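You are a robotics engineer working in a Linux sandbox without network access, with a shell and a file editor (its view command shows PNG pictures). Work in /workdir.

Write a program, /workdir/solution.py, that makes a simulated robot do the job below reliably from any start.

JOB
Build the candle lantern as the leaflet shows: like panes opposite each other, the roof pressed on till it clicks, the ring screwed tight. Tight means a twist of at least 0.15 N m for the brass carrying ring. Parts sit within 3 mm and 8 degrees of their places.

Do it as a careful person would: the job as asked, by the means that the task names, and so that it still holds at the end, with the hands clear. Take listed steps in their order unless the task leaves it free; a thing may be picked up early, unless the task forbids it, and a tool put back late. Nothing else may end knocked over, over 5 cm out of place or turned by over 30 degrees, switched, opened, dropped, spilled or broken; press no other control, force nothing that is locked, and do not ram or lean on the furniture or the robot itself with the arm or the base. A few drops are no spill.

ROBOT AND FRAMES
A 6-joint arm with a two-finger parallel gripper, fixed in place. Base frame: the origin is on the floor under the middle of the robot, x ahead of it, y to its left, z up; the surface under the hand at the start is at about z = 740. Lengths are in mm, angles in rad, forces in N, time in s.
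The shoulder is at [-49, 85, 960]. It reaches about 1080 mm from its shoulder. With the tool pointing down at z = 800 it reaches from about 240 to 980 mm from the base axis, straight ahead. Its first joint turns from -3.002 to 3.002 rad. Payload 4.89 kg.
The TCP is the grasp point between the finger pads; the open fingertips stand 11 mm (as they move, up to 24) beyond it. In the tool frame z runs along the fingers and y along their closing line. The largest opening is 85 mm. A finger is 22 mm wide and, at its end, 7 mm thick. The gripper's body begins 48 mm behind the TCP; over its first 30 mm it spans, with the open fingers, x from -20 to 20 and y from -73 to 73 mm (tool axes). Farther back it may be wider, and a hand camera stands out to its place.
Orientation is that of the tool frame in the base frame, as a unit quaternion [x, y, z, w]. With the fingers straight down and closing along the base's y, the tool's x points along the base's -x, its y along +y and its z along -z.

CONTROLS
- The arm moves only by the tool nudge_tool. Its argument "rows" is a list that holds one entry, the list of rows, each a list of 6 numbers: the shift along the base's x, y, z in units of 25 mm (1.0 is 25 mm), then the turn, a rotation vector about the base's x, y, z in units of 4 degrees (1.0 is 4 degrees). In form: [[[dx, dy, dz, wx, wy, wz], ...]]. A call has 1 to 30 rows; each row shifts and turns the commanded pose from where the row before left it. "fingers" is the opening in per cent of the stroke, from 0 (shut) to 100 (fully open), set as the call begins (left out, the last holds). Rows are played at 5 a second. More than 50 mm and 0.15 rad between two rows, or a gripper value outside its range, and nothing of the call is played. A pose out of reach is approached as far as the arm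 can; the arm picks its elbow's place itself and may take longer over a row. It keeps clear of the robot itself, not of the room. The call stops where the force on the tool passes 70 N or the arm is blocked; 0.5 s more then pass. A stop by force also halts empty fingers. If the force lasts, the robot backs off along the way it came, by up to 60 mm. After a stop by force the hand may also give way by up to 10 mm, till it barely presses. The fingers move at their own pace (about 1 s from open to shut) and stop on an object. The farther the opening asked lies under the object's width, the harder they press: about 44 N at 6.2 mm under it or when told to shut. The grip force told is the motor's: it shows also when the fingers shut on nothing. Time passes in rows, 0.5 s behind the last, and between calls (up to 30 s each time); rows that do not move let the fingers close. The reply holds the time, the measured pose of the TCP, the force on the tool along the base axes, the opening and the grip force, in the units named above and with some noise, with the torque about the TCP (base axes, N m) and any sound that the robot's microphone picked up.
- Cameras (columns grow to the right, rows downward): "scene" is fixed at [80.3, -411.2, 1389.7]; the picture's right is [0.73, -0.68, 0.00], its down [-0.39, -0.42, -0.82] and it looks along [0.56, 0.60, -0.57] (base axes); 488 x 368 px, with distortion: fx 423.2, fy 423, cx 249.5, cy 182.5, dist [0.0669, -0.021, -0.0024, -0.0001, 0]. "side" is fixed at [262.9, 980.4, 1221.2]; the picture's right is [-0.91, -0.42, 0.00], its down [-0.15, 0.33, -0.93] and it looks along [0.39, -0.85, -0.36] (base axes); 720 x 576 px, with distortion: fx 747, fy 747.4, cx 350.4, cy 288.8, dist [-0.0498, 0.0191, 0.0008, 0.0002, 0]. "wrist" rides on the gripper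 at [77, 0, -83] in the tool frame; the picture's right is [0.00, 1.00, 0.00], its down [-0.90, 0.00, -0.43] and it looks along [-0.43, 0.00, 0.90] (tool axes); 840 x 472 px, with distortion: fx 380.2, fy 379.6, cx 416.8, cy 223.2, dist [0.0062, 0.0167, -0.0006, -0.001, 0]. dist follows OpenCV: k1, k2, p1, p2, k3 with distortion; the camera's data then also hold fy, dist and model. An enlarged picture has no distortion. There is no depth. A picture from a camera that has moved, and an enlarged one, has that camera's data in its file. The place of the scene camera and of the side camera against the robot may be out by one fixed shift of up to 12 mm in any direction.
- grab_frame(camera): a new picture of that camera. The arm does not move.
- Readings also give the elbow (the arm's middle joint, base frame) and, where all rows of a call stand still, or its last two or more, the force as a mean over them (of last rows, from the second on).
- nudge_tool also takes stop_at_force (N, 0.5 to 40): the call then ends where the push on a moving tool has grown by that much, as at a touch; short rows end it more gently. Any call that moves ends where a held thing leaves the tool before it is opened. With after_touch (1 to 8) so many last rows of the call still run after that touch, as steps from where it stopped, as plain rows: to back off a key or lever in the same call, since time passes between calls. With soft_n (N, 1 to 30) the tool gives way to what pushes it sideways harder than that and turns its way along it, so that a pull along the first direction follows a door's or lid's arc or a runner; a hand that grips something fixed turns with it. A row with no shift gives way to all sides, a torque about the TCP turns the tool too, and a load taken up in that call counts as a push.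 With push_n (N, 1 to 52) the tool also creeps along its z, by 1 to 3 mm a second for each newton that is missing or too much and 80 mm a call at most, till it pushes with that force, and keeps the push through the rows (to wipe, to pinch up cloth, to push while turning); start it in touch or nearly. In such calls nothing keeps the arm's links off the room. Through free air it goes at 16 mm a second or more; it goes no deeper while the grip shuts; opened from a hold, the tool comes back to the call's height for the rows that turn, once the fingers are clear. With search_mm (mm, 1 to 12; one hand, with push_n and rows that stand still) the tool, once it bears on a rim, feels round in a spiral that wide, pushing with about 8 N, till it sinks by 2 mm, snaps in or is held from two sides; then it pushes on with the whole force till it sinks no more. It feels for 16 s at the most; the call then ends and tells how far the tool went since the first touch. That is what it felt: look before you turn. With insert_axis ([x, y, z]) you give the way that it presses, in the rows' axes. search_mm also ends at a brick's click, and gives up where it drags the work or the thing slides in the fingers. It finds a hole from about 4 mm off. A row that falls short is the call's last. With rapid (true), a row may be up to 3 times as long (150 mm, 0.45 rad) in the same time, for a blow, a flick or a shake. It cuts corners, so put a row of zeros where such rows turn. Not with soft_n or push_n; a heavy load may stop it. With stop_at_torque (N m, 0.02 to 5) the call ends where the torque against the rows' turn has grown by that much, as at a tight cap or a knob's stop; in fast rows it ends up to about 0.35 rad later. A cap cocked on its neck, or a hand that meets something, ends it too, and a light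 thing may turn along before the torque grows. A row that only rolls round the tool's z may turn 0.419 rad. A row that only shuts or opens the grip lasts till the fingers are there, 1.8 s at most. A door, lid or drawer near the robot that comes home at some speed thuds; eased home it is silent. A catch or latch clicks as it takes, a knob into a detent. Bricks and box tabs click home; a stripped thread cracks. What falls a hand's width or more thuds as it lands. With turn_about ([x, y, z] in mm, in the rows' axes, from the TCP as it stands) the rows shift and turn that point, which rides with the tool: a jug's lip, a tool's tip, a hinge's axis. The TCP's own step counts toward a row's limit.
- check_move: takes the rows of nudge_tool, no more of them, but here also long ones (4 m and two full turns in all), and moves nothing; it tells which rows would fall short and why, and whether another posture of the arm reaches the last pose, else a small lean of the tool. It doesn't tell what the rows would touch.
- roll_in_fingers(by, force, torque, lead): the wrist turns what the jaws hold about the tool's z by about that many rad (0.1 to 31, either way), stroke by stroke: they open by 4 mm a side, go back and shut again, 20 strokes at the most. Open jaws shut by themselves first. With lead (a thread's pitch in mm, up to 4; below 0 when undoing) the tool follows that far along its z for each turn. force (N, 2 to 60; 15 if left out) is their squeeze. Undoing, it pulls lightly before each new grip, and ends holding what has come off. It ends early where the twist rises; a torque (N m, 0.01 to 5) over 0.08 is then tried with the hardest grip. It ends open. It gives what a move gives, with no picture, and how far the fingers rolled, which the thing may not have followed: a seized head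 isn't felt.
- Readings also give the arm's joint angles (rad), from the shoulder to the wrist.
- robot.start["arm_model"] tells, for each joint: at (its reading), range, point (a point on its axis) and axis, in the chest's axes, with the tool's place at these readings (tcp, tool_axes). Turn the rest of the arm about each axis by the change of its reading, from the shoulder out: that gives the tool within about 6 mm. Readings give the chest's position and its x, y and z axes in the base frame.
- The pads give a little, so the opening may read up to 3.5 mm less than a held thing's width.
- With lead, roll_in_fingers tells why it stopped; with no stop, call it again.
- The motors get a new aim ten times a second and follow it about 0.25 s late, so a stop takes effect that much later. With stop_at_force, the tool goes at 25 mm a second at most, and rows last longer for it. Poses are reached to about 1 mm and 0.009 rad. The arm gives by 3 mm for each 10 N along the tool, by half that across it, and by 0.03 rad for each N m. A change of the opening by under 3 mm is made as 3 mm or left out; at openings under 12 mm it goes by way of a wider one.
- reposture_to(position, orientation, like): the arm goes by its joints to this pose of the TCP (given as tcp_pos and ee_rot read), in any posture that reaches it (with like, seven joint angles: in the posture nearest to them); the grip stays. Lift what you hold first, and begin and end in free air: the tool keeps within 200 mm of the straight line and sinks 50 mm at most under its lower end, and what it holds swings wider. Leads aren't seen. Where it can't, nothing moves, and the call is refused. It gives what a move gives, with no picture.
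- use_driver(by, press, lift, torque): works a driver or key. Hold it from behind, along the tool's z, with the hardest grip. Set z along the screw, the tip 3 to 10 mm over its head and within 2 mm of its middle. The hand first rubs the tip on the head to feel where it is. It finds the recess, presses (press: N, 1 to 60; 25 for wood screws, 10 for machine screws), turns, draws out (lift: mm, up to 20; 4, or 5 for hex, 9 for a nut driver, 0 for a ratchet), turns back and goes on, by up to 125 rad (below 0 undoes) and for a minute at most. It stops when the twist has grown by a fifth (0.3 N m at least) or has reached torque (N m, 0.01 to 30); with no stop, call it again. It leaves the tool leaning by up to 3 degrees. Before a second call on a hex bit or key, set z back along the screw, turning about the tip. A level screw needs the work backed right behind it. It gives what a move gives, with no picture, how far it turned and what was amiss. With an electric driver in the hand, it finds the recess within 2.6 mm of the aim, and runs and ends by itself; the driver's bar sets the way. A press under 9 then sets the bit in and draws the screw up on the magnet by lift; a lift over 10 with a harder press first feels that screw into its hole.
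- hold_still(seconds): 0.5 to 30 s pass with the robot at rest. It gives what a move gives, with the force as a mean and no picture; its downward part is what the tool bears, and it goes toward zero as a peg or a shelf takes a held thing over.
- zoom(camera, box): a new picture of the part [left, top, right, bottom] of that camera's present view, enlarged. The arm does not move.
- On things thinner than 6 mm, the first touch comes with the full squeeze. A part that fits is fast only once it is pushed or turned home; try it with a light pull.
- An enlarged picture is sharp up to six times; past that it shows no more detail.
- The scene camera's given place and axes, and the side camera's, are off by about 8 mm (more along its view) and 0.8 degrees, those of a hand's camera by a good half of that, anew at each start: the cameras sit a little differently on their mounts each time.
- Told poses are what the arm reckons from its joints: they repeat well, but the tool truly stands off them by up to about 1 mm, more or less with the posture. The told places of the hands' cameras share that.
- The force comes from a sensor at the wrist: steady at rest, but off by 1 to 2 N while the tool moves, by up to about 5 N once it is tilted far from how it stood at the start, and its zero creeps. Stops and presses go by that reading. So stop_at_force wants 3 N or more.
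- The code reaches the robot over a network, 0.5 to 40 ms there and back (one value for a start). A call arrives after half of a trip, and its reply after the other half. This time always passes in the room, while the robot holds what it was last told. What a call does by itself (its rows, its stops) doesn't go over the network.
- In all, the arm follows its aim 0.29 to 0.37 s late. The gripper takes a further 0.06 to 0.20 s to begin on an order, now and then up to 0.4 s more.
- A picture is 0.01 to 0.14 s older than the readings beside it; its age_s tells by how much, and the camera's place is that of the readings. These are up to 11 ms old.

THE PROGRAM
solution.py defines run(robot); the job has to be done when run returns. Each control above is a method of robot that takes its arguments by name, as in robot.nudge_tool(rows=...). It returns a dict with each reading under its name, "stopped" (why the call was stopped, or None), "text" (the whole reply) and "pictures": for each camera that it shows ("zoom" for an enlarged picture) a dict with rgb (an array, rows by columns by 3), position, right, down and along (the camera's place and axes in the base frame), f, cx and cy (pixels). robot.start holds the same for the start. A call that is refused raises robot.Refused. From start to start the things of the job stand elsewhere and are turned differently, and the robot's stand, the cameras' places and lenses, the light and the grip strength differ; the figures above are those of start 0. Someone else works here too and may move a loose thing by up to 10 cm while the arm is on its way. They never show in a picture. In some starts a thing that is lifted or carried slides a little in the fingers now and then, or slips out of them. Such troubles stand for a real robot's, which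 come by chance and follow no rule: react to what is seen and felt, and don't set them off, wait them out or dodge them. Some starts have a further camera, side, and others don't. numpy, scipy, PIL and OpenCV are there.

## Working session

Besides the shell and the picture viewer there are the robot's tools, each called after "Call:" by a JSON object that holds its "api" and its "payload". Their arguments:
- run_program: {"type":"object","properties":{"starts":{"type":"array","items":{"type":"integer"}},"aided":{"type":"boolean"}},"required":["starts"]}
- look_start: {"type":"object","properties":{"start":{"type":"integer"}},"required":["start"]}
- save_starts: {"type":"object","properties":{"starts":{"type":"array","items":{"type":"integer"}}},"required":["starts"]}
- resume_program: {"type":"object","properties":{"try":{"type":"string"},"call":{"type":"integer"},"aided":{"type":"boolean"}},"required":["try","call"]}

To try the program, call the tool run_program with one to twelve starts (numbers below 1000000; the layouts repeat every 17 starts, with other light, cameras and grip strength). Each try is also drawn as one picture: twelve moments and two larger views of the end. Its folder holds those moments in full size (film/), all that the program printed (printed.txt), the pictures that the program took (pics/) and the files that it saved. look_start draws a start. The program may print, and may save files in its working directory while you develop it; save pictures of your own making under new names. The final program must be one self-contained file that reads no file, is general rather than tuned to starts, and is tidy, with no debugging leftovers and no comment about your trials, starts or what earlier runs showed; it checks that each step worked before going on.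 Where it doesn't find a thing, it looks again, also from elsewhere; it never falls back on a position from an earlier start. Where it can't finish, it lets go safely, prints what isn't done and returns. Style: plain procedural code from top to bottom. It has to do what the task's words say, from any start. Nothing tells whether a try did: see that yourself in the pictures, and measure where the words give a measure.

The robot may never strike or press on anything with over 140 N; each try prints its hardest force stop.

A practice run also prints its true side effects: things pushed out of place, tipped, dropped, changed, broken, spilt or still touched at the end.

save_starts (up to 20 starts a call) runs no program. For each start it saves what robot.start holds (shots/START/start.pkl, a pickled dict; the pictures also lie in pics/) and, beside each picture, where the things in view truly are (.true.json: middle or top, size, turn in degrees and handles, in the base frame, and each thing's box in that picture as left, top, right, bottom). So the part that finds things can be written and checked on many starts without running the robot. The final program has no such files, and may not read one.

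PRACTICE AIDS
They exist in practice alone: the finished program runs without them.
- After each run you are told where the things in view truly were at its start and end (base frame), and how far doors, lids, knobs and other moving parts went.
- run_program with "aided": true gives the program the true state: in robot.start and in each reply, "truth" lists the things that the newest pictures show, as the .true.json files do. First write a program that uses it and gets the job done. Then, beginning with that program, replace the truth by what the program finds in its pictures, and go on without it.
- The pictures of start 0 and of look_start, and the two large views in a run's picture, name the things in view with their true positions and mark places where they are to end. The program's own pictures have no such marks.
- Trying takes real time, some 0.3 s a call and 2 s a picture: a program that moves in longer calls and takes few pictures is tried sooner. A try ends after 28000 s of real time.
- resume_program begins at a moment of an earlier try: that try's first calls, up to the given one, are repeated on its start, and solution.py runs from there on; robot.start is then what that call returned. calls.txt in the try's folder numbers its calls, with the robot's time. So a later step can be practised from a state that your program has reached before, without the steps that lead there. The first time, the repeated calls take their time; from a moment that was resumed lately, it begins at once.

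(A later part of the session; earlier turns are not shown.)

```bash
cd /workdir; ls; cat drop1.py; cat mkt.py; wc -l dev.py; sed -n 1,420p dev.py
```

```text
E0.pkl
aided1.py
aided2.py
aided3.py
aided4.py
dev.py
dev_v1.py
dev_v2.py
drop1.py
e1.py
e2.py
e3.py
e4.py
e5.py
ed.py
lay.py
lib0.py
list.py
mkt.py
mont.py
motion0.py
pics
runs
shots
sl.py
solution.py
st.py
start0
t1.py
t2.py
t3.py
t4.py
t5.py
t6.py
t7.py
t8.py
t9.py
v
vis0.py

TODO = lambda l: [n for n in l if not n.endswith('pane') and n != 'ring']
_insert, _count = insert, {}
def insert(name):
    _count[name] = _count.get(name, 0) + 1
    if _count[name] <= (3 if name == 'candle' else 2):
        rise(tool()[2, 3] + (60, 140, 100)[_count[name] % 3] * (1.5 if name == 'cowl' else 1))
        nudge([[0, 0, 0, 0.3 * _count[name], 0.2, 0]])
        log('DROP', name, foot_height())
        state['held'] = None; state['places'][name] = at_height(tool() @ state['in hand'], TABLE)
        jaws(state['gap'] + 10); jaws(0)
        raise Setback('dropped ' + name)
    return _insert(name)
print = lambda *a: log('PRINT', *a)
"""python3 mkt.py N [snippet.py]: solution.py = dev.py with the first N parts taken as fitted, plus a snippet"""
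import sys
s=open('dev.py').read(); n=int(sys.argv[1])
s=s.replace('''    try:
        survey()''','''    for name in to_do[:%d]:
        state["contents"]["lantern"][name] = seats(name)[0]; state["on table"].discard(name)
    if %d >= 6: state["contents"]["rack"] = {}
    state["clouds"] = {name: cloud(shape_of(name)) for name in PARTS}
    to_do = TODO(to_do[%d:])
    try:
        survey()'''%(n,n,n))
s+='\nTODO = lambda l: l\n'
for f in sys.argv[2:]: s+=open(f).read()
open('solution.py','w').write(s)
1124 dev.py
"""Builds the candle lantern: cup, candle, amber panes, green panes, roof, cowl and ring.

Poses are 4 x 4 matrices in the base frame, in mm and degrees. A part's own frame lies in the middle
of its foot. Parts are found in the wrist camera by colour and placed by fitting their outlines.
"""
from collections import namedtuple

import cv2
import numpy as np
from numpy.linalg import inv, norm
from scipy.optimize import least_squares
from scipy.spatial.transform import Rotation
import pickle, os, time  #DEV


class Setback(Exception):
    """A step did not work out and may be tried again."""


class Stuck(Exception):
    """The job cannot go on."""


# ---------------------------------------------------------------- geometry

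def shift(x=0.0, y=0.0, z=0.0):
    pose = np.eye(4)
    pose[:3, 3] = x, y, z
    return pose


def twist(step):
    """The pose for a shift and a rotation vector."""
    pose = shift(*step[:3])
    pose[:3, :3] = cv2.Rodrigues(np.radians(step[3:6]))[0]
    return pose


def turn(axis, angle):
    return twist(np.eye(6)[3 + "xyz".index(axis)] * angle)


def apply(pose, points):
    return points @ pose[:3, :3].T + pose[:3, 3]


def heading(pose):
    return np.degrees(np.arctan2(-pose[0, 1], pose[1, 1]))


def tilt_of(pose):
    return np.degrees(np.arccos(np.clip(pose[2, 2], -1, 1)))


def at_height(pose, z):
    return shift(z=z - pose[2, 3]) @ pose


def upright(pose):
    return shift(*pose[:3, 3]) @ turn("z", heading(pose))


def lathe(*profile, sides=32):
    """The corners of a round convex piece, from (radius, height) pairs."""
    angle = np.arange(sides) * 2 * np.pi / sides
    return np.vstack([np.c_[r * np.cos(angle), r * np.sin(angle), np.full(sides, z)] for r, z in profile])


def stack(*levels):
    """The corners of a convex piece, from rectangles (x from, x to, y from, y to, height)."""
    return np.array([(x, y, z) for x0, x1, y0, y1, z in levels for x in (x0, x1) for y in (y0, y1)], float)


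def box(x0, x1, y0, y1, z0, z1):
    return stack((x0, x1, y0, y1, z0), (x0, x1, y0, y1, z1))


def square(*levels):
    return stack(*[(-half, half, -half, half, z) for half, z in levels])


def frame_shape():
    corner = [stack((43.5, 53, 43.5, 53, 14), (43.5, 53, 43.5, 53, 116), (45.5, 52, 45.5, 52, 122)),
              stack((49, 53, 39, 45.5, 14), (49, 53, 39, 45.5, 116), (51, 52.5, 39, 45.5, 122)),
              stack((39, 45.5, 49, 53, 14), (39, 45.5, 49, 53, 116), (39, 45.5, 51, 52.5, 122)),
              stack((39, 45, 39, 45, 14), (39, 45, 39, 45, 116), (39, 43, 39, 43, 122)),
              box(-45, 45, 49, 53, 14, 20)]
    base = square((55, 0), (57.2, 1), (58, 3), (58, 11), (57.2, 13), (55, 14))
    return [base] + [apply(turn("z", angle), piece) for angle in (0, 90, 180, 270) for piece in corner]


def ring_shape():
    wire = lathe((3.15, 0), sides=12) + [0, 15.05, 0]
    hoop = [apply(shift(z=28.6) @ turn("x", angle), wire) for angle in range(0, 361, 15)]
    return [lathe((10.4, 0), (8.8, 11.2), (5.5, 14.5))] + [np.vstack(pair) for pair in zip(hoop, hoop[1:])]


# ---------------------------------------------------------------- the kit and the robot

TABLE = 740.0
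DOWN = turn("y", 180)
STILL = [0.0] * 6
LONGEST_STRETCH = 806
WIDEST_ROLL = 165
RACK_SLOTS = (-60, -20, 20, 60)
TIGHT = 0.3

# A way to rest on the table: the tilt, the pivot's height, the width across it, and the spin about the own axis.
Rest = namedtuple("Rest", "tilt height girth spin", defaults=(0, 0, 0, 0))

# shape: convex pieces. period: the turn after which it looks the same when upright (0 if round).
# pivot: where along its axis it is gripped when it lies.
# width, hold, grips: for the grip from above, the opening, the fingertips' height over the foot, and
# the turn between two such grips. play: how far it may shift and turn in that grip.
# mouth, bears, seat: the foot's height where it meets its place, where it bears on it, and when home.
PARTS = {
    "lantern": dict(shape=frame_shape(), colour="solid", period=90, pivot=0, rests=[Rest()]),
    "rack": dict(shape=[box(-50, 50, -80, 80, 0, 24)], colour="tinted", period=360, pivot=0, rests=[Rest()]),
    "cup": dict(shape=[lathe((16, 0), (16, 3), (13, 14)), lathe((13, 14), (21, 21), (21, 24)),
                       lathe((15.5, 24), (15.5, 40))],
                colour="brass", period=0, pivot=22.5,
                rests=[Rest(0, 22.5), Rest(77, 20.8, 42), Rest(109, 20.3, 42), Rest(180, 17.5, 42)],
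                width=31, hold=27, grips=15, play=(0.7, 0.5, 8, 0, 0.7, 0), mouth=28, bears=14, seat=14),
    "candle": dict(shape=[lathe((10, 0), (11, 2), (11, 52), (7, 56))],
                   colour="wax", period=0, pivot=32, rests=[Rest(0, 32), Rest(90, 11, 22), Rest(180, 24, 22)],
                   width=22, hold=26, grips=15, play=(1, 0.5, 8, 0, 1.5, 0), mouth=54, bears=38, seat=38),
    "pane": dict(shape=[box(-43, 43, -1.5, 1.5, 0, 104)], colour="tinted",
                 width=3, hold=84, grips=180, mouth=122, bears=14, seat=14),
    "edge": dict(shape=[box(-43, 43, -1.5, 1.5, 103.8, 104)], colour="tinted", pivot=104, play=(0, 1, 8, 0, 0, 0.3)),
    "roof": dict(shape=[square((60, 0), (60, 9), (21, 36)), lathe((19.2, 36), (19.2, 58)),
                        lathe((2.8, 58), (2.8, 79), (2, 80))],
                 colour="tinted", period=90, pivot=0, rests=[Rest()],
                 width=38, hold=37.5, grips=90, play=(2.5, 1, 8, 0.4, 2.5, 6), mouth=122, bears=116, seat=114),
    "cowl": dict(shape=[lathe((27, 0), (27, 8), (7, 13))],
                 colour="dark", period=0, pivot=5, rests=[Rest(0, 5), Rest(90, 27, 54), Rest(180, 8, 54)],
                 width=54, hold=1.5, grips=15, play=(0.7, 0.5, 8, 0, 0.7, 0), mouth=194, bears=172, seat=172),
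    "ring": dict(shape=ring_shape(), colour="yellow", period=180, pivot=28.6,
                 rests=[Rest(0, 28.6), Rest(73.3, 18.4, 6.3, 90), Rest(99.4, 5.8, 37.5)],
                 width=37.5, hold=11, grips=180, play=(2, 3, 8, 5, 4, 2), mouth=194, bears=191.3, seat=185),
}

state = {}
np.set_printoptions(precision=1, suppress=True, linewidth=200)  #DEV
def log(*a):  #DEV
    with open('log.txt', 'a') as f: print('%6.1f' % state['reading']['time'], *[ps(x) if getattr(x, 'shape', 0) == (4, 4) else round(float(x), 2) if isinstance(x, (float, np.floating)) else x for x in a], file=f)  #DEV
def ps(T): return '%s yaw %.1f tilt %.1f' % (T[:3, 3], np.degrees(np.arctan2(-T[0, 1], T[1, 1])), np.degrees(np.arccos(np.clip(T[2, 2], -1, 1))))  #DEV
def draw(view, shape, T, tag):  #DEV
    im = (255 * (view['rgb'][..., ::-1] / 255.) ** 0.7).astype(np.uint8).copy(); im[view['hidden'] > 0, 0] = 150  #DEV
    for u in outline(view, shape, T)[1]: cv2.circle(im, tuple(np.round(u * 16).astype(int)), 14, (255, 0, 255), -1, cv2.LINE_AA, 4)  #DEV
    cv2.imwrite('d%03d_%s.jpg' % (view['n'], tag.replace(' ', '')), im); return 'd%03d' % view['n']  #DEV


def part(name):
    return PARTS[name.split()[-1]]


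def shape_of(name):
    """A thing's pieces, with those of the parts that sit in it."""
    inside = state["contents"].get(name, {})
    return part(name)["shape"] + [apply(pose, piece) for other, pose in inside.items() for piece in part(other)["shape"]]


def fingertip(opening):
    """How far the fingertips stand beyond the TCP."""
    return np.sqrt(57.5 ** 2 - (opening / 2 - 5.5) ** 2) - 33


def finger_boxes(opening):
    inner, end = opening / 2, fingertip(opening)
    one = [box(-11, 11, inner, inner + 8, end - 20, end),
           box(-12, 12, inner, inner + 14, end - 42, end - 13),
           box(-14, 14, inner - 1, inner + 34, -60, end - 44),
           box(-20, 20, inner - 2, inner + 42, -60, end - 64)]
    return one + [piece * [1, -1, 1] for piece in one]


def hand_boxes(opening):
    body = [box(-20, 20, -73, 73, -80, -48), box(-40, 40, -40, 40, -240, -55),
            box(30, 97, -24, 24, -135, -76), box(-55, -30, -30, 30, -122, -80)]
    return finger_boxes(opening) + body


def arm_at(position, axis):
    """The three wrist joints for this place and axis of the tool, and the direction that roll counts from."""
    wrist = position - 242 * axis
    x, y = (wrist - state["shoulder"])[:2]
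    swing = np.arctan2(y, x) - np.arcsin(min(1, 134 / np.hypot(x, y)))
    side = np.array([-np.sin(swing), np.cos(swing), 0])
    out = np.cross(axis, side) / norm(np.cross(axis, side))
    return np.array([wrist, wrist - 100 * out, wrist - 100 * out - 134 * side]), out


def stretch(pose):
    return norm(arm_at(pose[:3, 3], pose[:3, 2])[0][2] - state["shoulder"])


def roll(pose):
    out = arm_at(pose[:3, 3], pose[:3, 2])[1]
    return np.degrees(np.arctan2(out @ pose[:3, 1], -out @ pose[:3, 0]))


def reachable(pose):
    return 200 < stretch(pose) < LONGEST_STRETCH and abs(roll(pose)) < WIDEST_ROLL


def tool_pose(position, axis=(0, 0, -1), angle=0.0):
    """The tool's pose with this axis and roll, leaning outward if the arm's reach calls for it."""
    position = np.array(position, float)
    outward = (position - state["shoulder"]) * [1, 1, 0]
    for lean in np.arange(0, 1.2, 0.01):
        z = axis + lean * outward / norm(outward)
        z /= norm(z)
        joints, out = arm_at(position, z)
        if norm(joints[2] - state["shoulder"]) < LONGEST_STRETCH + 2:
            break
    pose = shift(*position)
    pose[:3, :3] = np.c_[-out, np.cross(out, z), z]
    return pose @ turn("z", angle)


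# ---------------------------------------------------------------- room for the hand

def cloud(shape):
    """Points spread over a shape."""
    points = []
    for piece in shape:
        corners = piece[::1 + len(piece) // 25]
        points += [(corners[:, None] * share + corners * (1 - share)).reshape(-1, 3) for share in (0.25, 0.5)]
    points = np.vstack(points)
    return points[np.unique(np.round(points / 7), axis=0, return_index=True)[1]]


def obstacles(skip=None):
    """Points on the leaflet and on all things but `skip` and the one in the hand."""
    points = [state["leaflet"]]
    for name, pose in state["places"].items():
        if name not in (skip, state["held"]):
            points.append(apply(pose, state["clouds"][name.split()[-1]]))
    return np.vstack(points)


def clearance(pose, boxes, points):
    """The least distance of the points from boxes that ride with the tool, and from the arm's wrist."""
    points = points[norm(points[:, :2] - pose[:2, 3], axis=1) < 450]
    local = apply(inv(pose), points)
    least = np.inf
    for corners in boxes:
        least = min(least, np.maximum(corners.min(0) - local, local - corners.max(0)).max(1).min(initial=np.inf))
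    for joint in arm_at(pose[:3, 3], pose[:3, 2])[0]:
        least = min(least, norm(points - joint, axis=1).min(initial=joint[2] - TABLE) - 65)
    return least


# ---------------------------------------------------------------- moving

def tool():
    pose = shift(*state["reading"]["tcp_pos"])
    pose[:3, :3] = Rotation.from_quat(state["reading"]["ee_rot"]).as_matrix()
    return pose


def nudge(rows, **options):
    """Plays the rows and tells whether they were stopped; raises Setback if the held part slips."""
    reading = state["robot"].nudge_tool(rows=[np.array(rows, float).tolist()], **options)
    state["reading"] = reading
    heard = " ".join(line for line in reading["text"].splitlines() if line.startswith("heard"))
    state["clicked"] = "snap" in heard or "click" in heard or state["clicked"] and "pop" not in heard
    extra = [l[:110] for l in reading['text'].split('\n') if l.split(':')[0] not in ('time','tcp_pos','ee_rot','ft_force','moment','opening','grip_force','joint angles','elbow','chest position','chest axes',"joints allow a turn about the tool's z of",'mean force') and 'as much as was asked' not in l]  #DEV
    if extra: log('   !!', reading['tcp_pos'], reading['opening'], reading['ft_force'], extra)  #DEV
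    if state["held"] and (reading["opening"] < state["gap"] / 2 or "left the tool" in reading["text"]):
        name, state["held"] = state["held"], None
        if name in state["on table"]:
            state["places"][name] = at_height(tool() @ state["in hand"], TABLE)
        jaws(0)
        state["gap"] = state["reading"]["opening"]
        state["held"] = name if state["gap"] > 1.2 else None
        raise Setback(f"the {name} slipped")
    return bool(reading["stopped"])


def move(goal, step=40.0, **options):
    """Goes straight to the goal, `step` mm a row, and tells whether it was stopped on the way."""
    start = last = tool()
    ends = [np.r_[pose[:3, 3], pose[:3, 2], roll(pose)] for pose in (start, goal)]
    change = ends[1] - ends[0]
    count = int(max(norm(change[:3]) / step, norm(change[3:6]) / 0.07, abs(change[6]) / 7)) + 1
    rows = []
    for k in range(1, count + 1):
        between = ends[0] + change * k / count
        pose = tool_pose(between[:3], between[3:6], between[6])
        rotation = Rotation.from_matrix(pose[:3, :3] @ last[:3, :3].T).as_rotvec(degrees=True)
        pieces = int(norm(rotation) / 8.4) + 1
        rows += [np.r_[(pose[:3, 3] - last[:3, 3]) / 25, rotation / 4] / pieces] * pieces
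        last = pose
    rows.append(STILL)
    return any(nudge(rows[k:k + 30], **options) for k in range(0, len(rows), 30))


def go(goal, step=40.0, **options):
    if move(goal, step, **options):
        raise Setback("the hand met something on its way")


def settle(goal, point=(0, 0, 0)):
    """Trims the pose until this point of the tool's frame is where the goal puts it."""
    point = np.array(point, float)
    for trim in range(8):
        error = apply(goal, point) - apply(tool(), point)
        if norm(error * [1, 1, 0.3]) < 0.25 + 0.06 * trim:
            break
        nudge([np.r_[np.clip(error, -5, 5) / 25, 0, 0, 0], STILL])
    log('   settle', trim, apply(goal, point) - apply(tool(), point), Rotation.from_matrix(goal[:3, :3].T @ tool()[:3, :3]).as_rotvec(degrees=True))  #DEV


def rise(height, step=25.0):
    if tool()[2, 3] < height - 1:
        go(at_height(tool(), height), step)


def lower(depth, step=1.5, force=5):
    """Goes straight down and tells whether it touched something."""
    return move(shift(z=-depth) @ tool(), step, stop_at_force=force)


def travel(goal):
    """Goes to the goal, or to above it if the things on the way call for more height."""
    start, points = tool(), obstacles()
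    depth = 30
    if state["held"]:
        load = apply(start @ state["in hand"], np.vstack(shape_of(state["held"])))
        depth = max(depth, start[2, 3] - load[:, 2].min())
    way = np.linspace(start[:2, 3], goal[:2, 3], 20)
    near = norm(points[:, None, :2] - way, axis=2).min(1) < 110
    height = points[near, 2].max(initial=TABLE) + depth + 25
    rise(height)
    go(at_height(goal, max(height, goal[2, 3])))


def jaws(opening):
    nudge([STILL] * 2, fingers=float(np.clip(opening / 0.85, 0, 100)))


# ---------------------------------------------------------------- pictures

def project(view, pose, points):
    seen = apply(inv(view["told"] @ state["eye"]) @ pose, points) @ view["lens"].T
    return seen[..., :2] / np.maximum(seen[..., 2:], 5)


def on_level(view, pixel, height):
    """The point at this height that a pixel shows."""
    camera = view["told"] @ state["eye"]
    ray = camera[:3, :3] @ inv(view["lens"]) @ [*pixel, 1]
    return camera[:3, 3] + ray * (height - camera[2, 3]) / min(ray[2], -0.05)


def silhouette(view, shape, pose):
    mask = np.zeros(view["rgb"].shape[:2], np.uint8)
    pixels = np.round(project(view, pose, np.vstack(shape)) * 16).astype(np.int32)
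    for corners in np.split(pixels, np.cumsum([len(piece) for piece in shape])[:-1]):
        cv2.fillConvexPoly(mask, cv2.convexHull(corners), 1, shift=4)
    return mask


def grown(mask, pixels):
    return cv2.dilate(mask.astype(np.uint8), np.ones((2 * int(pixels) + 1,) * 2, np.uint8))


def make_view(picture):
    """An undistorted wrist picture with its camera, and the pixels that the fingers hide."""
    lens = np.array([[picture["f"], 0, picture["cx"]], [0, picture.get("fy", picture["f"]), picture["cy"]], [0, 0, 1]])
    rgb = np.asarray(picture["rgb"], np.float32)
    if picture.get("dist") is not None:
        maps = cv2.initUndistortRectifyMap(lens, np.array(picture["dist"]), None, lens, rgb.shape[1::-1], cv2.CV_32FC1)
        rgb = cv2.remap(rgb, *maps, cv2.INTER_LINEAR, borderMode=cv2.BORDER_REPLICATE)
    told = shift(*picture["position"])
    told[:3, :3] = Rotation.from_matrix(np.c_[picture["right"], picture["down"], picture["along"]]).as_matrix()
    view = dict(rgb=cv2.GaussianBlur(rgb, (0, 0), 0.9), lens=lens, told=told, tool=tool())
    state['n'] = view['n'] = state.get('n', 0) + 1  #DEV
    if view['n'] == 1 and 'robot' in state: pickle.dump(inv(tool()) @ told, open('mount.pkl', 'wb'))  #DEV
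    fingers = silhouette(view, finger_boxes(state["reading"]["opening"]), tool())
    view["hidden"] = grown(fingers, state["eye error"] * lens[0, 0] / 115)
    return view


def table_colour(views):
    """The commonest bright colour."""
    pixels = np.vstack([view["rgb"][::4, ::4][view["hidden"][::4, ::4] == 0] for view in views]) + 8
    pixels = pixels[pixels.sum(1) > 0.6 * np.percentile(pixels.sum(1), 90)]
    hue = np.log(pixels[:, :2] / pixels[:, 1:])
    bins, counts = np.unique(np.round(hue / 0.03), axis=0, return_counts=True)
    return np.median(pixels[norm(hue - 0.03 * bins[counts.argmax()], axis=1) < 0.05], axis=0)


def colours(view):
    """Masks of the kit's colours, reckoned against the table's so that the light and the camera cancel."""
    if "masks" not in view:
        relative = (view["rgb"] + 8) / state["table colour"]
        red, yellow = np.log(relative[..., 0] / relative[..., 1]), np.log(relative[..., 1] / relative[..., 2])
        light, tint = relative.max(2), np.hypot(red, yellow)
        dark = (light < 0.66) & (yellow < -0.04) & (abs(red) < 0.15) | (light < 0.3) & (tint < 0.2)
        tinted = (tint > 0.2) & (yellow > 0.08)
        golden = (yellow > 0.22) & (yellow > 1.7 * red) & (red > -0.04)
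        view["red"], view["yellow"] = red, yellow
        view["masks"] = dict(dark=dark, tinted=tinted, solid=dark | tinted, yellow=golden,
                             brass=golden & (yellow > 0.35), wax=golden & (yellow < 0.72),
                             table=(tint < 0.07) & (light > 0.45),
                             paper=(yellow < -0.075) & (abs(red) < 0.07) & (light > 0.7))
    return view["masks"]


def look(name=None, pose=None, margin=12.0):
    """A new wrist picture: the whole of it, or enlarged on the place of this thing."""
    if name is None:
        view = state["whole view"] = make_view(state["robot"].grab_frame(camera="wrist")["pictures"]["wrist"])
    else:
        whole = state["whole view"]
        corners = np.vstack(shape_of(name))
        corners = np.vstack([corners + step for step in np.r_[np.eye(3), -np.eye(3)] * margin])
        pixels = project(whole, whole["tool"] @ inv(tool()) @ pose, corners)
```

```bash
cd /workdir; sed -n 421,780p dev.py
```

```text
        size = np.array(whole["rgb"].shape[1::-1])
        low, high = np.clip(pixels.min(0), 0, size), np.clip(pixels.max(0), 0, size)
        half = size / 2 * np.clip(((high - low) / size).max(), 0.2, 1)
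        middle = np.clip((low + high) / 2, half, size - half)
        window = [int(round(edge)) for edge in np.r_[middle - half, middle + half]]
        reply = state["robot"].zoom(camera="wrist", box=window)
        view = make_view(reply["pictures"]["zoom"])
        for t in reply.get('truth') or []:  #DEV
            if state['held'] and name != 'lantern' and t['name'].endswith(state['held'].split()[-1]) and norm(t['centre'] - tool()[:3, 3]) < 75: log('   TRUE held', apply(inv(tool() @ state['in hand']), np.array(t['centre'])) - [0, 0, t['size'][2] / 2], t['tilt'])  #DEV
    if state["held"] and name in (None, "lantern"):
        load = silhouette(view, shape_of(state["held"]), tool() @ state["in hand"])
        view["hidden"] |= grown(load, view["lens"][0, 0] / 60)
    return view


# ---------------------------------------------------------------- fitting outlines

def outline(view, shape, pose):
    """Visible points along a shape's outline: in its own frame, in the picture, and their outward normals."""
    corners = np.vstack(shape)
    pixels = project(view, pose, corners)
    first, second, offset = [], [], 0
    for piece in shape:
        hull = offset + cv2.convexHull(pixels[offset:offset + len(piece)].astype(np.float32), returnPoints=False)[:, 0]
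        first.append(hull)
        second.append(np.roll(hull, -1))
        offset += len(piece)
    first, second = np.concatenate(first), np.concatenate(second)
    sides = pixels[second] - pixels[first]
    lengths = norm(sides, axis=1)
    reached = np.r_[0, np.cumsum(lengths)]
    marks = np.arange(2, min(reached[-1], 1e5), 4)
    side = np.searchsorted(reached, marks) - 1
    share = ((marks - reached[side]) / lengths[side])[:, None]
    points = corners[first[side]] * (1 - share) + corners[second[side]] * share
    pixels = project(view, pose, points)
    normals = sides[side, ::-1] * [1, -1] / lengths[side, None]
    covered = silhouette(view, shape, pose) | view["hidden"]
    beyond = np.round(pixels + 2.5 * normals).astype(int)
    seen = ((beyond > 5) & (beyond < np.array(covered.shape[::-1]) - 5)).all(1)
    seen[seen] = covered[beyond[seen, 1], beyond[seen, 0]] == 0
    return points[seen], pixels[seen], normals[seen]


def edges(view, pixels, normals, reach, colour):
    """How far along each normal the thing's colour ends, and whether there is such an edge."""
    steps = np.arange(-reach - 4, reach + 5.0)
    x, y = (pixels[:, None] + steps[:, None] * normals[:, None]).astype(np.float32).transpose(2, 0, 1)
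    slope = norm(np.gradient(cv2.remap(view["rgb"], x, y, cv2.INTER_LINEAR, borderMode=cv2.BORDER_REPLICATE), axis=1), axis=2)
    match = cv2.remap(colours(view)[colour].astype(np.float32), x, y, cv2.INTER_LINEAR)
    inside, outside = np.maximum(np.roll(match, 2, 1), np.roll(match, 4, 1)), np.roll(match, -4, 1)
    peaks = (slope >= np.roll(slope, 1, 1)) & (slope >= np.roll(slope, -1, 1))
    merit = peaks * slope * (0.05 + inside) * (1.2 - outside) * np.exp(-0.5 * (steps / reach) ** 2)
    line, best = np.arange(len(pixels)), 4 + merit[:, 4:-4].argmax(1)
    before, at, after = (slope[line, best + k] for k in (-1, 0, 1))
    fraction = np.clip(0.5 * (before - after) / np.minimum(before - 2 * at + after, -1e-3), -1, 1)
    return steps[best] + fraction, (at > 4) & (inside[line, best] > 0.3) & peaks[line, best]


def match_outline(view, name, pose, reach):
    """Pairs outline points with edges up to `reach` mm off; also gives the share that lie right on an edge."""
    points, pixels, normals = outline(view, shape_of(name), pose)
    if len(points) < 8:
        return points[:0], pixels[:0], normals[:0], 0.0
    scale = view["lens"][0, 0] / max(np.median(apply(inv(view["told"]) @ pose, points)[:, 2]), 50)
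    offsets, found = edges(view, pixels, normals, max(3, int(reach * scale)), part(name)["colour"])
    support = np.mean(found & (abs(offsets) < max(1.0, 0.6 * scale)))
    return points[found], (pixels + offsets[:, None] * normals)[found], normals[found] / scale, support


def fit(views, name, pose, freedom, reaches=(5, 3, 1.5, 0.8), eye_freedom=STILL):
    """The pose at which the thing's outline fits the views best, and the share of it that edges bear out.

    `freedom` tells how far the thing may be off, along and about level axes that follow its heading;
    `eye_freedom` tells the same of the camera on its mount, which is then corrected as well.
    """
    pivot = upright(pose)
    local, eye = inv(pivot) @ pose, state["eye"]
    spread = np.diag(np.r_[freedom, eye_freedom].astype(float))
    spread = spread[spread.any(1)]

    def posed(unknowns):
        step = unknowns @ spread
        state["eye"] = eye @ twist(step[6:])
        return pivot @ twist(step[:6]) @ local

    def misfit(unknowns, pairs):
        trial = posed(unknowns)
        gaps = [((project(view, trial, points) - pixels) * normals).sum(1)
                for view, (points, pixels, normals, _) in zip(views, pairs)]
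        return np.concatenate(gaps + [np.repeat(0.1 * unknowns, 100)])

    unknowns = np.zeros(len(spread))
    for reach in reaches:
        pairs = [match_outline(view, name, posed(unknowns), reach) for view in views]
        unknowns = least_squares(misfit, unknowns, args=(pairs,), loss="cauchy", f_scale=reach / 4, max_nfev=12).x
    pose = posed(unknowns)
    return pose, np.mean([match_outline(view, name, pose, 1.2)[3] for view in views])


# ---------------------------------------------------------------- finding things

def blobs(view, colour):
    """The patches of this colour that have the table round most of them."""
    masks = colours(view)
    mask = cv2.morphologyEx((masks[colour] & (view["hidden"] == 0)).astype(np.uint8), cv2.MORPH_CLOSE, np.ones((3, 3)))
    count, labels, sizes, middles = cv2.connectedComponentsWithStats(mask)
    for label in range(1, count):
        if sizes[label, cv2.CC_STAT_AREA] > 60:
            blob = labels == label
            around = (grown(blob, 8) > grown(blob, 3)) & (view["hidden"] == 0)
            if masks["table"][around].sum() > 0.4 * around.sum():
                yield blob, middles[label]


def overlay(view, shape, pose, blob, middle):
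    """Slides a shape over the table onto a blob; gives their overlap, the pose and the ratio of their areas."""
    centre = apply(pose, np.vstack(shape)).mean(0)
    aim = on_level(view, middle, centre[2])
    for _ in range(3):
        pose = shift(*(aim - centre)) @ pose
        whole = silhouette(view, shape, pose)
        mask = whole > view["hidden"]
        moments = cv2.moments(mask.view(np.uint8), True)
        if moments["m00"] < 1:
            return 0.0, pose, 0.0
        centre = on_level(view, (moments["m10"] / moments["m00"], moments["m01"] / moments["m00"]), centre[2])
    pixels = project(view, pose, np.vstack(shape))
    in_view = ((pixels > 0) & (pixels < mask.shape[::-1])).all(1).mean() * moments["m00"] / np.count_nonzero(whole)
    overlap = np.count_nonzero(mask & blob) / np.count_nonzero(mask | blob)
    return overlap * np.sqrt(in_view), pose, np.count_nonzero(blob) / moments["m00"]


def sightings(view, name):
    """Rough poses at which the view may show the thing, as (overlap, pose), the likeliest first."""
    shape, found = shape_of(name), []
    for blob, middle in blobs(view, part(name)["colour"]):
        if name == "lantern" and "roof" not in state["contents"][name] and colours(view)["dark"][blob].mean() < 0.2:
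            continue
        for tilt, height, _, spin in part(name)["rests"]:
            rest = shift(z=height) @ turn("y", tilt) @ turn("z", spin) @ shift(z=-part(name)["pivot"])
            period = 360 if tilt % 180 else part(name)["period"]
            if not 0.35 < overlay(view, shape, shift(z=TABLE) @ rest, blob, middle)[2] < 2:
                continue
            for first in range(0, max(period, 1), 180):
                step = min(period, 180) / 12
                yaws = first + np.arange(12) * step
                for _ in range(2):
                    tries = {yaw: overlay(view, shape, shift(z=TABLE) @ turn("z", yaw) @ rest, blob, middle)[:2] for yaw in set(yaws)}
                    best = max(tries, key=lambda yaw: tries[yaw][0])
                    yaws = best + np.arange(-2, 3) * step / 4
                found.append(tries[best])
    return sorted([entry for entry in found if entry[0] > 0.45], key=lambda entry: -entry[0])


def middle_of(name, pose):
    corners = np.vstack(shape_of(name))
    return apply(pose, (corners.min(0) + corners.max(0)) / 2)


def taken(name, pose, places):
    """Whether another thing is known to stand there."""
    return any(norm((middle_of(name, pose) - middle_of(other, place))[:2]) < 28
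               for other, place in places.items() if other != name)


def take_note(views, least):
    """Records the rough places of the things on the table, the surest sightings first."""
    entries = [(overlap, name, pose) for name in state["on table"] if name != state["held"]
               for view in views for overlap, pose in sightings(view, name) if overlap > least]
    places = {}
    for overlap, name, pose in sorted(entries, key=lambda entry: -entry[0]):
        if name not in places and not taken(name, pose, places):
            places[name] = pose
    for name, pose in places.items():
        known = state["places"].get(name)
        if known is None or norm((middle_of(name, pose) - middle_of(name, known))[:2]) > 25 and not taken(name, pose, state["places"]):
            state["places"][name] = pose
            log('noted', name, pose)  #DEV


def viewpoints(bearings, radii, angle=0):
    """Poses high over the table, to and fro across the arm's reach."""
    hub = shift(*state["shoulder"][:2], TABLE + 420)
    return [tool_pose(apply(hub @ turn("z", bearing), np.array([radius, 0, 0])), angle=angle)
            for row, radius in enumerate(radii) for bearing in bearings[::(-1) ** row]]


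def view_pose(point, distance, angle=0.0, aside=0.0):
    """A pose whose camera looks down on the point, well clear of the fingers."""
    outward = (point - state["shoulder"]) * [1, 1, 0]
    for lean in np.arange(0, 0.8, 0.04):
        pose = tool_pose(state["shoulder"] + 600 * outward / norm(outward), lean * outward / norm(outward) - [0, 0, 1], angle)
        pose[:3, 3] = point - pose[:3, :3] @ [77 - 0.2 * distance, aside * distance, distance - 83]
        if stretch(pose) < LONGEST_STRETCH - 25:
            break
    return pose


def survey():
    """Looks over the table for the things, the bare table top and the leaflet."""
    jaws(85)
    rise(TABLE + 420)
    views = []
    for pose in viewpoints((55, 20, -15), (420, 600, 780)):
        go(pose)
        views.append(look())
    state["table colour"] = table_colour(views)
    take_note(views, 0.6)
    cells = np.mgrid[0:1400:20, -700:1100:20, TABLE:TABLE + 1].reshape(3, -1).T
    seen = {"table": np.zeros(len(cells), bool), "paper": np.zeros(len(cells), bool)}
    for view in views:
        pixels = np.round(project(view, np.eye(4), cells)).astype(int)
        inside = ((pixels >= 0) & (pixels < view["hidden"].shape[::-1])).all(1)
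        for colour in seen:
            mask = grown(~colours(view)[colour] | view["hidden"], 2) == 0
            seen[colour][inside] |= mask[pixels[inside, 1], pixels[inside, 0]]
    state["table top"] = cells[seen["table"]]
    paper = cells[seen["paper"] & ~seen["table"]]
    paper = paper[(norm(paper[:, None] - paper, axis=2) < 110).sum(1) > 12]
    state["leaflet"] = np.vstack([paper + [0, 0, z] for z in range(0, 271, 30)])
    log('table', state['table colour'], len(state['table top']), len(paper)); pickle.dump((state['table top'], paper, state['places']), open('map.pkl', 'wb'))  #DEV


def examine(name, guess):
    """Looks closely at the place where a thing may be; gives its pose, or None.

    Where the view from above fits it more than one way up, views from both sides decide.
    """
    distance = 230 + np.vstack(shape_of(name))[:, 2].max() * 0.6
    freedom = (8, 8, 10, 1, 1, 8) if state["eye error"] > 1 else (8, 8, 0, 0, 0, 8)
    travel(view_pose(middle_of(name, guess), distance, aside=0.72 if state["held"] == "roof" else 0))
    views = [look(name, guess, 25)]
    starts = [pose for _, pose in sightings(views[0], name)[:6]] + [guess] * (len(part(name)["rests"]) == 1)
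    fits = [fit(views, name, start, freedom, (5, 5, 3, 1.5, 0.8)) for start in starts]
    pose, support = max(fits, key=lambda entry: entry[1], default=(guess, 0))
    log('examine', name, pose, [round(float(f[1]), 2) for f in fits] or [0], draw(views[0], shape_of(name), pose, 'ex' + name))  #DEV
    if support < 0.6:
        return None
    rivals = [other for other, share in fits if share > support - 0.2]
    if any(other[:3, 2] @ pose[:3, 2] < 0.9 for other in rivals):
        for aside in (-0.7, 0.7):
            travel(view_pose(middle_of(name, pose), distance, aside=aside))
            views.append(look(name, pose))
        fits = [fit(views, name, other, freedom, (3, 1.5, 0.8)) for other in rivals]
        pose = max(fits, key=lambda entry: entry[1] + 0.08 * (tilt_of(entry[0]) < 20))[0]
        log('  sides', name, pose, [(round(tilt_of(f[0])), round(float(f[1]), 2)) for f in fits], draw(views[-1], shape_of(name), pose, 'si' + name))  #DEV
    return pose


def find(name):
    """The thing's pose: looks where it was last seen, then round that place, then all over the table."""
    last = state["places"].get(name)
    pose = None if last is None else examine(name, last)
    lookouts = [] if last is None else [view_pose(middle_of(name, last), 480, angle) for angle in (0, 90, -90)]
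    lookouts += viewpoints((55, 20, -15), (420, 600, 780)) + viewpoints(range(-50, 80, 18), (750, 450), 90)
    while pose is None and lookouts:
        travel(lookouts.pop(0))
        for _, guess in sightings(look(), name):
            if not taken(name, guess, state["places"]):
                pose = examine(name, guess)
                break
    if pose is None:
        raise Stuck(f"the {name} is not to be seen")
    state["places"][name] = pose
    return pose


def calibrate():
    """Finds how the wrist camera sits on its mount, from views of the frame from all sides."""
    for attempt in range(3):
        pose = at_height(upright(find("lantern")), TABLE)
        views = []
        for angle, aside in ((-140, 0), (-50, 0.3), (0, -0.45), (0, 0.45), (50, -0.3), (140, 0)):
            travel(view_pose(middle_of("lantern", pose), 280, angle, aside))
            views.append(look("lantern", pose, 20))
        pose, support = fit(views, "lantern", pose, (8, 8, 0, 0, 0, 3), (16, 14, 10, 6, 3, 1.5, 0.8), (5, 5, 8, 1, 1, 1))
        log('calibrated', pose, support, state['eye'][:3, 3], Rotation.from_matrix(state['eye'][:3, :3]).as_rotvec(degrees=True) * 10, [draw(v, shape_of('lantern'), pose, 'cal') for v in views[:3]])  #DEV
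        if support > 0.6 and all(match_outline(view, "lantern", pose, 1.2)[3] > 0.4 for view in views):
            state["places"]["lantern"], state["eye error"] = pose, 0.7
            return
        state["eye"] = np.eye(4)
    raise Stuck("the views of the frame do not agree")


def panes_in_rack(rack):
    """The panes in the rack's slots with their poses in its frame, told by the colour of their top edges."""
    view = look("rack", rack)
    colours(view)
    edge, panes = np.linspace((-43, 0, 104), (43, 0, 104), 87), {}
    for slot in RACK_SLOTS:
        poses = [shift(along, slot, 8) @ turn("x", lean) for along in range(-15, 16) for lean in np.arange(-5, 5.1, 0.25)]
        x, y = project(view, rack, np.array([apply(pose, edge) for pose in poses])).astype(np.float32).transpose(2, 0, 1)
        for colour, tint in (("amber", view["yellow"] / 0.5), ("green", view["red"] / -0.33)):
            strength = cv2.remap(tint, x, y, cv2.INTER_LINEAR, borderMode=cv2.BORDER_REPLICATE).mean(1)
            if strength.max() > 0.7: log('  slot', slot, colour, strength.max(), poses[strength.argmax()])  #DEV
            if strength.max() > 1:
                pose, support = fit([view], "edge", rack @ poses[strength.argmax()], (2, 0.3, 0, 0.6, 0, 0.5), (2, 1.2, 0.8))
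                log('     ', inv(rack) @ pose, support)  #DEV
                if support > 0.4:
                    panes[f"{slot} {colour} pane"] = inv(rack) @ pose
    return panes


def find_pane(name):
    """The slot and the pose of a pane of this name's colour in the rack."""
    rack = find("rack")
    state["contents"]["rack"] = panes_in_rack(rack)
    for slot, pose in state["contents"]["rack"].items():
        if slot.split()[1] in name:
            return slot, rack @ pose
    raise Setback(f"the {name} is not in the rack")


# ---------------------------------------------------------------- taking and placing

def seats(name):
    """The poses in which the part is home, in the lantern's frame."""
    if name.endswith("pane"):
        side = 90 * ("green" in name) + 180 * ("second" in name)
        return [turn("z", side) @ shift(0, 47, part(name)["seat"]) @ turn("z", yaw) for yaw in (0, 180)]
    return [shift(z=part(name)["seat"]) @ turn("z", yaw) for yaw in range(0, 360, 10 if name == "ring" else 90)]


def best_seat(name, in_hand):
    """The seat that suits the arm best for this hold, and whether the arm reaches it."""
    lift = shift(z=part(name)["mouth"] - part(name)["seat"] + 12)
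    wanted = -90 if name == "ring" else 0
    options = [(seat, lift @ state["places"]["lantern"] @ seat @ inv(in_hand)) for seat in seats(name)]
    seat, pose = max(options, key=lambda option: (reachable(option[1]), -abs(roll(option[1]) - wanted)))
    return seat, reachable(pose)


def top_grip(name, lean=0):
    """The tool's pose, in the part's frame, for the grip from above."""
    hold = shift(z=part(name)["hold"] + 11 * abs(np.sin(np.radians(lean))))
    return hold @ turn("y", lean) @ shift(z=fingertip(part(name)["width"])) @ DOWN


def choose_grip(name, pose, opening):
    """The part's pose, turned as its symmetry allows, and the tool's pose for the roomiest grip on it."""
    points, options = obstacles(skip="rack" if name.endswith("pane") else name), []
    for yaw in range(0, 360, part(name)["grips"]):
        for lean in sorted(range(-34, 35, 2), key=abs):
            grip = upright(pose) @ turn("z", yaw) @ top_grip(name, lean)
            if reachable(shift(z=35) @ grip) and best_seat(name, inv(top_grip(name, lean)))[1]:
                room = clearance(grip, hand_boxes(opening), points)
                merit = min(room, 20) + 5 * min(room, 3) - abs(lean) - abs(roll(grip)) / 40
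                options.append((merit, pose @ turn("z", yaw), grip))
                options[-1] += (room, lean)  #DEV
                break
    if not options:
        raise Setback(f"the {name} is out of reach")
    log('grip', name, *max(options, key=lambda option: option[0])[2:])  #DEV
    return max(options, key=lambda option: option[0])[1:3]


def plain_part(name):
    """What shows plainly of a part from above: of a clear pane, only its top edge."""
    return "edge" if name.endswith("pane") else name
```

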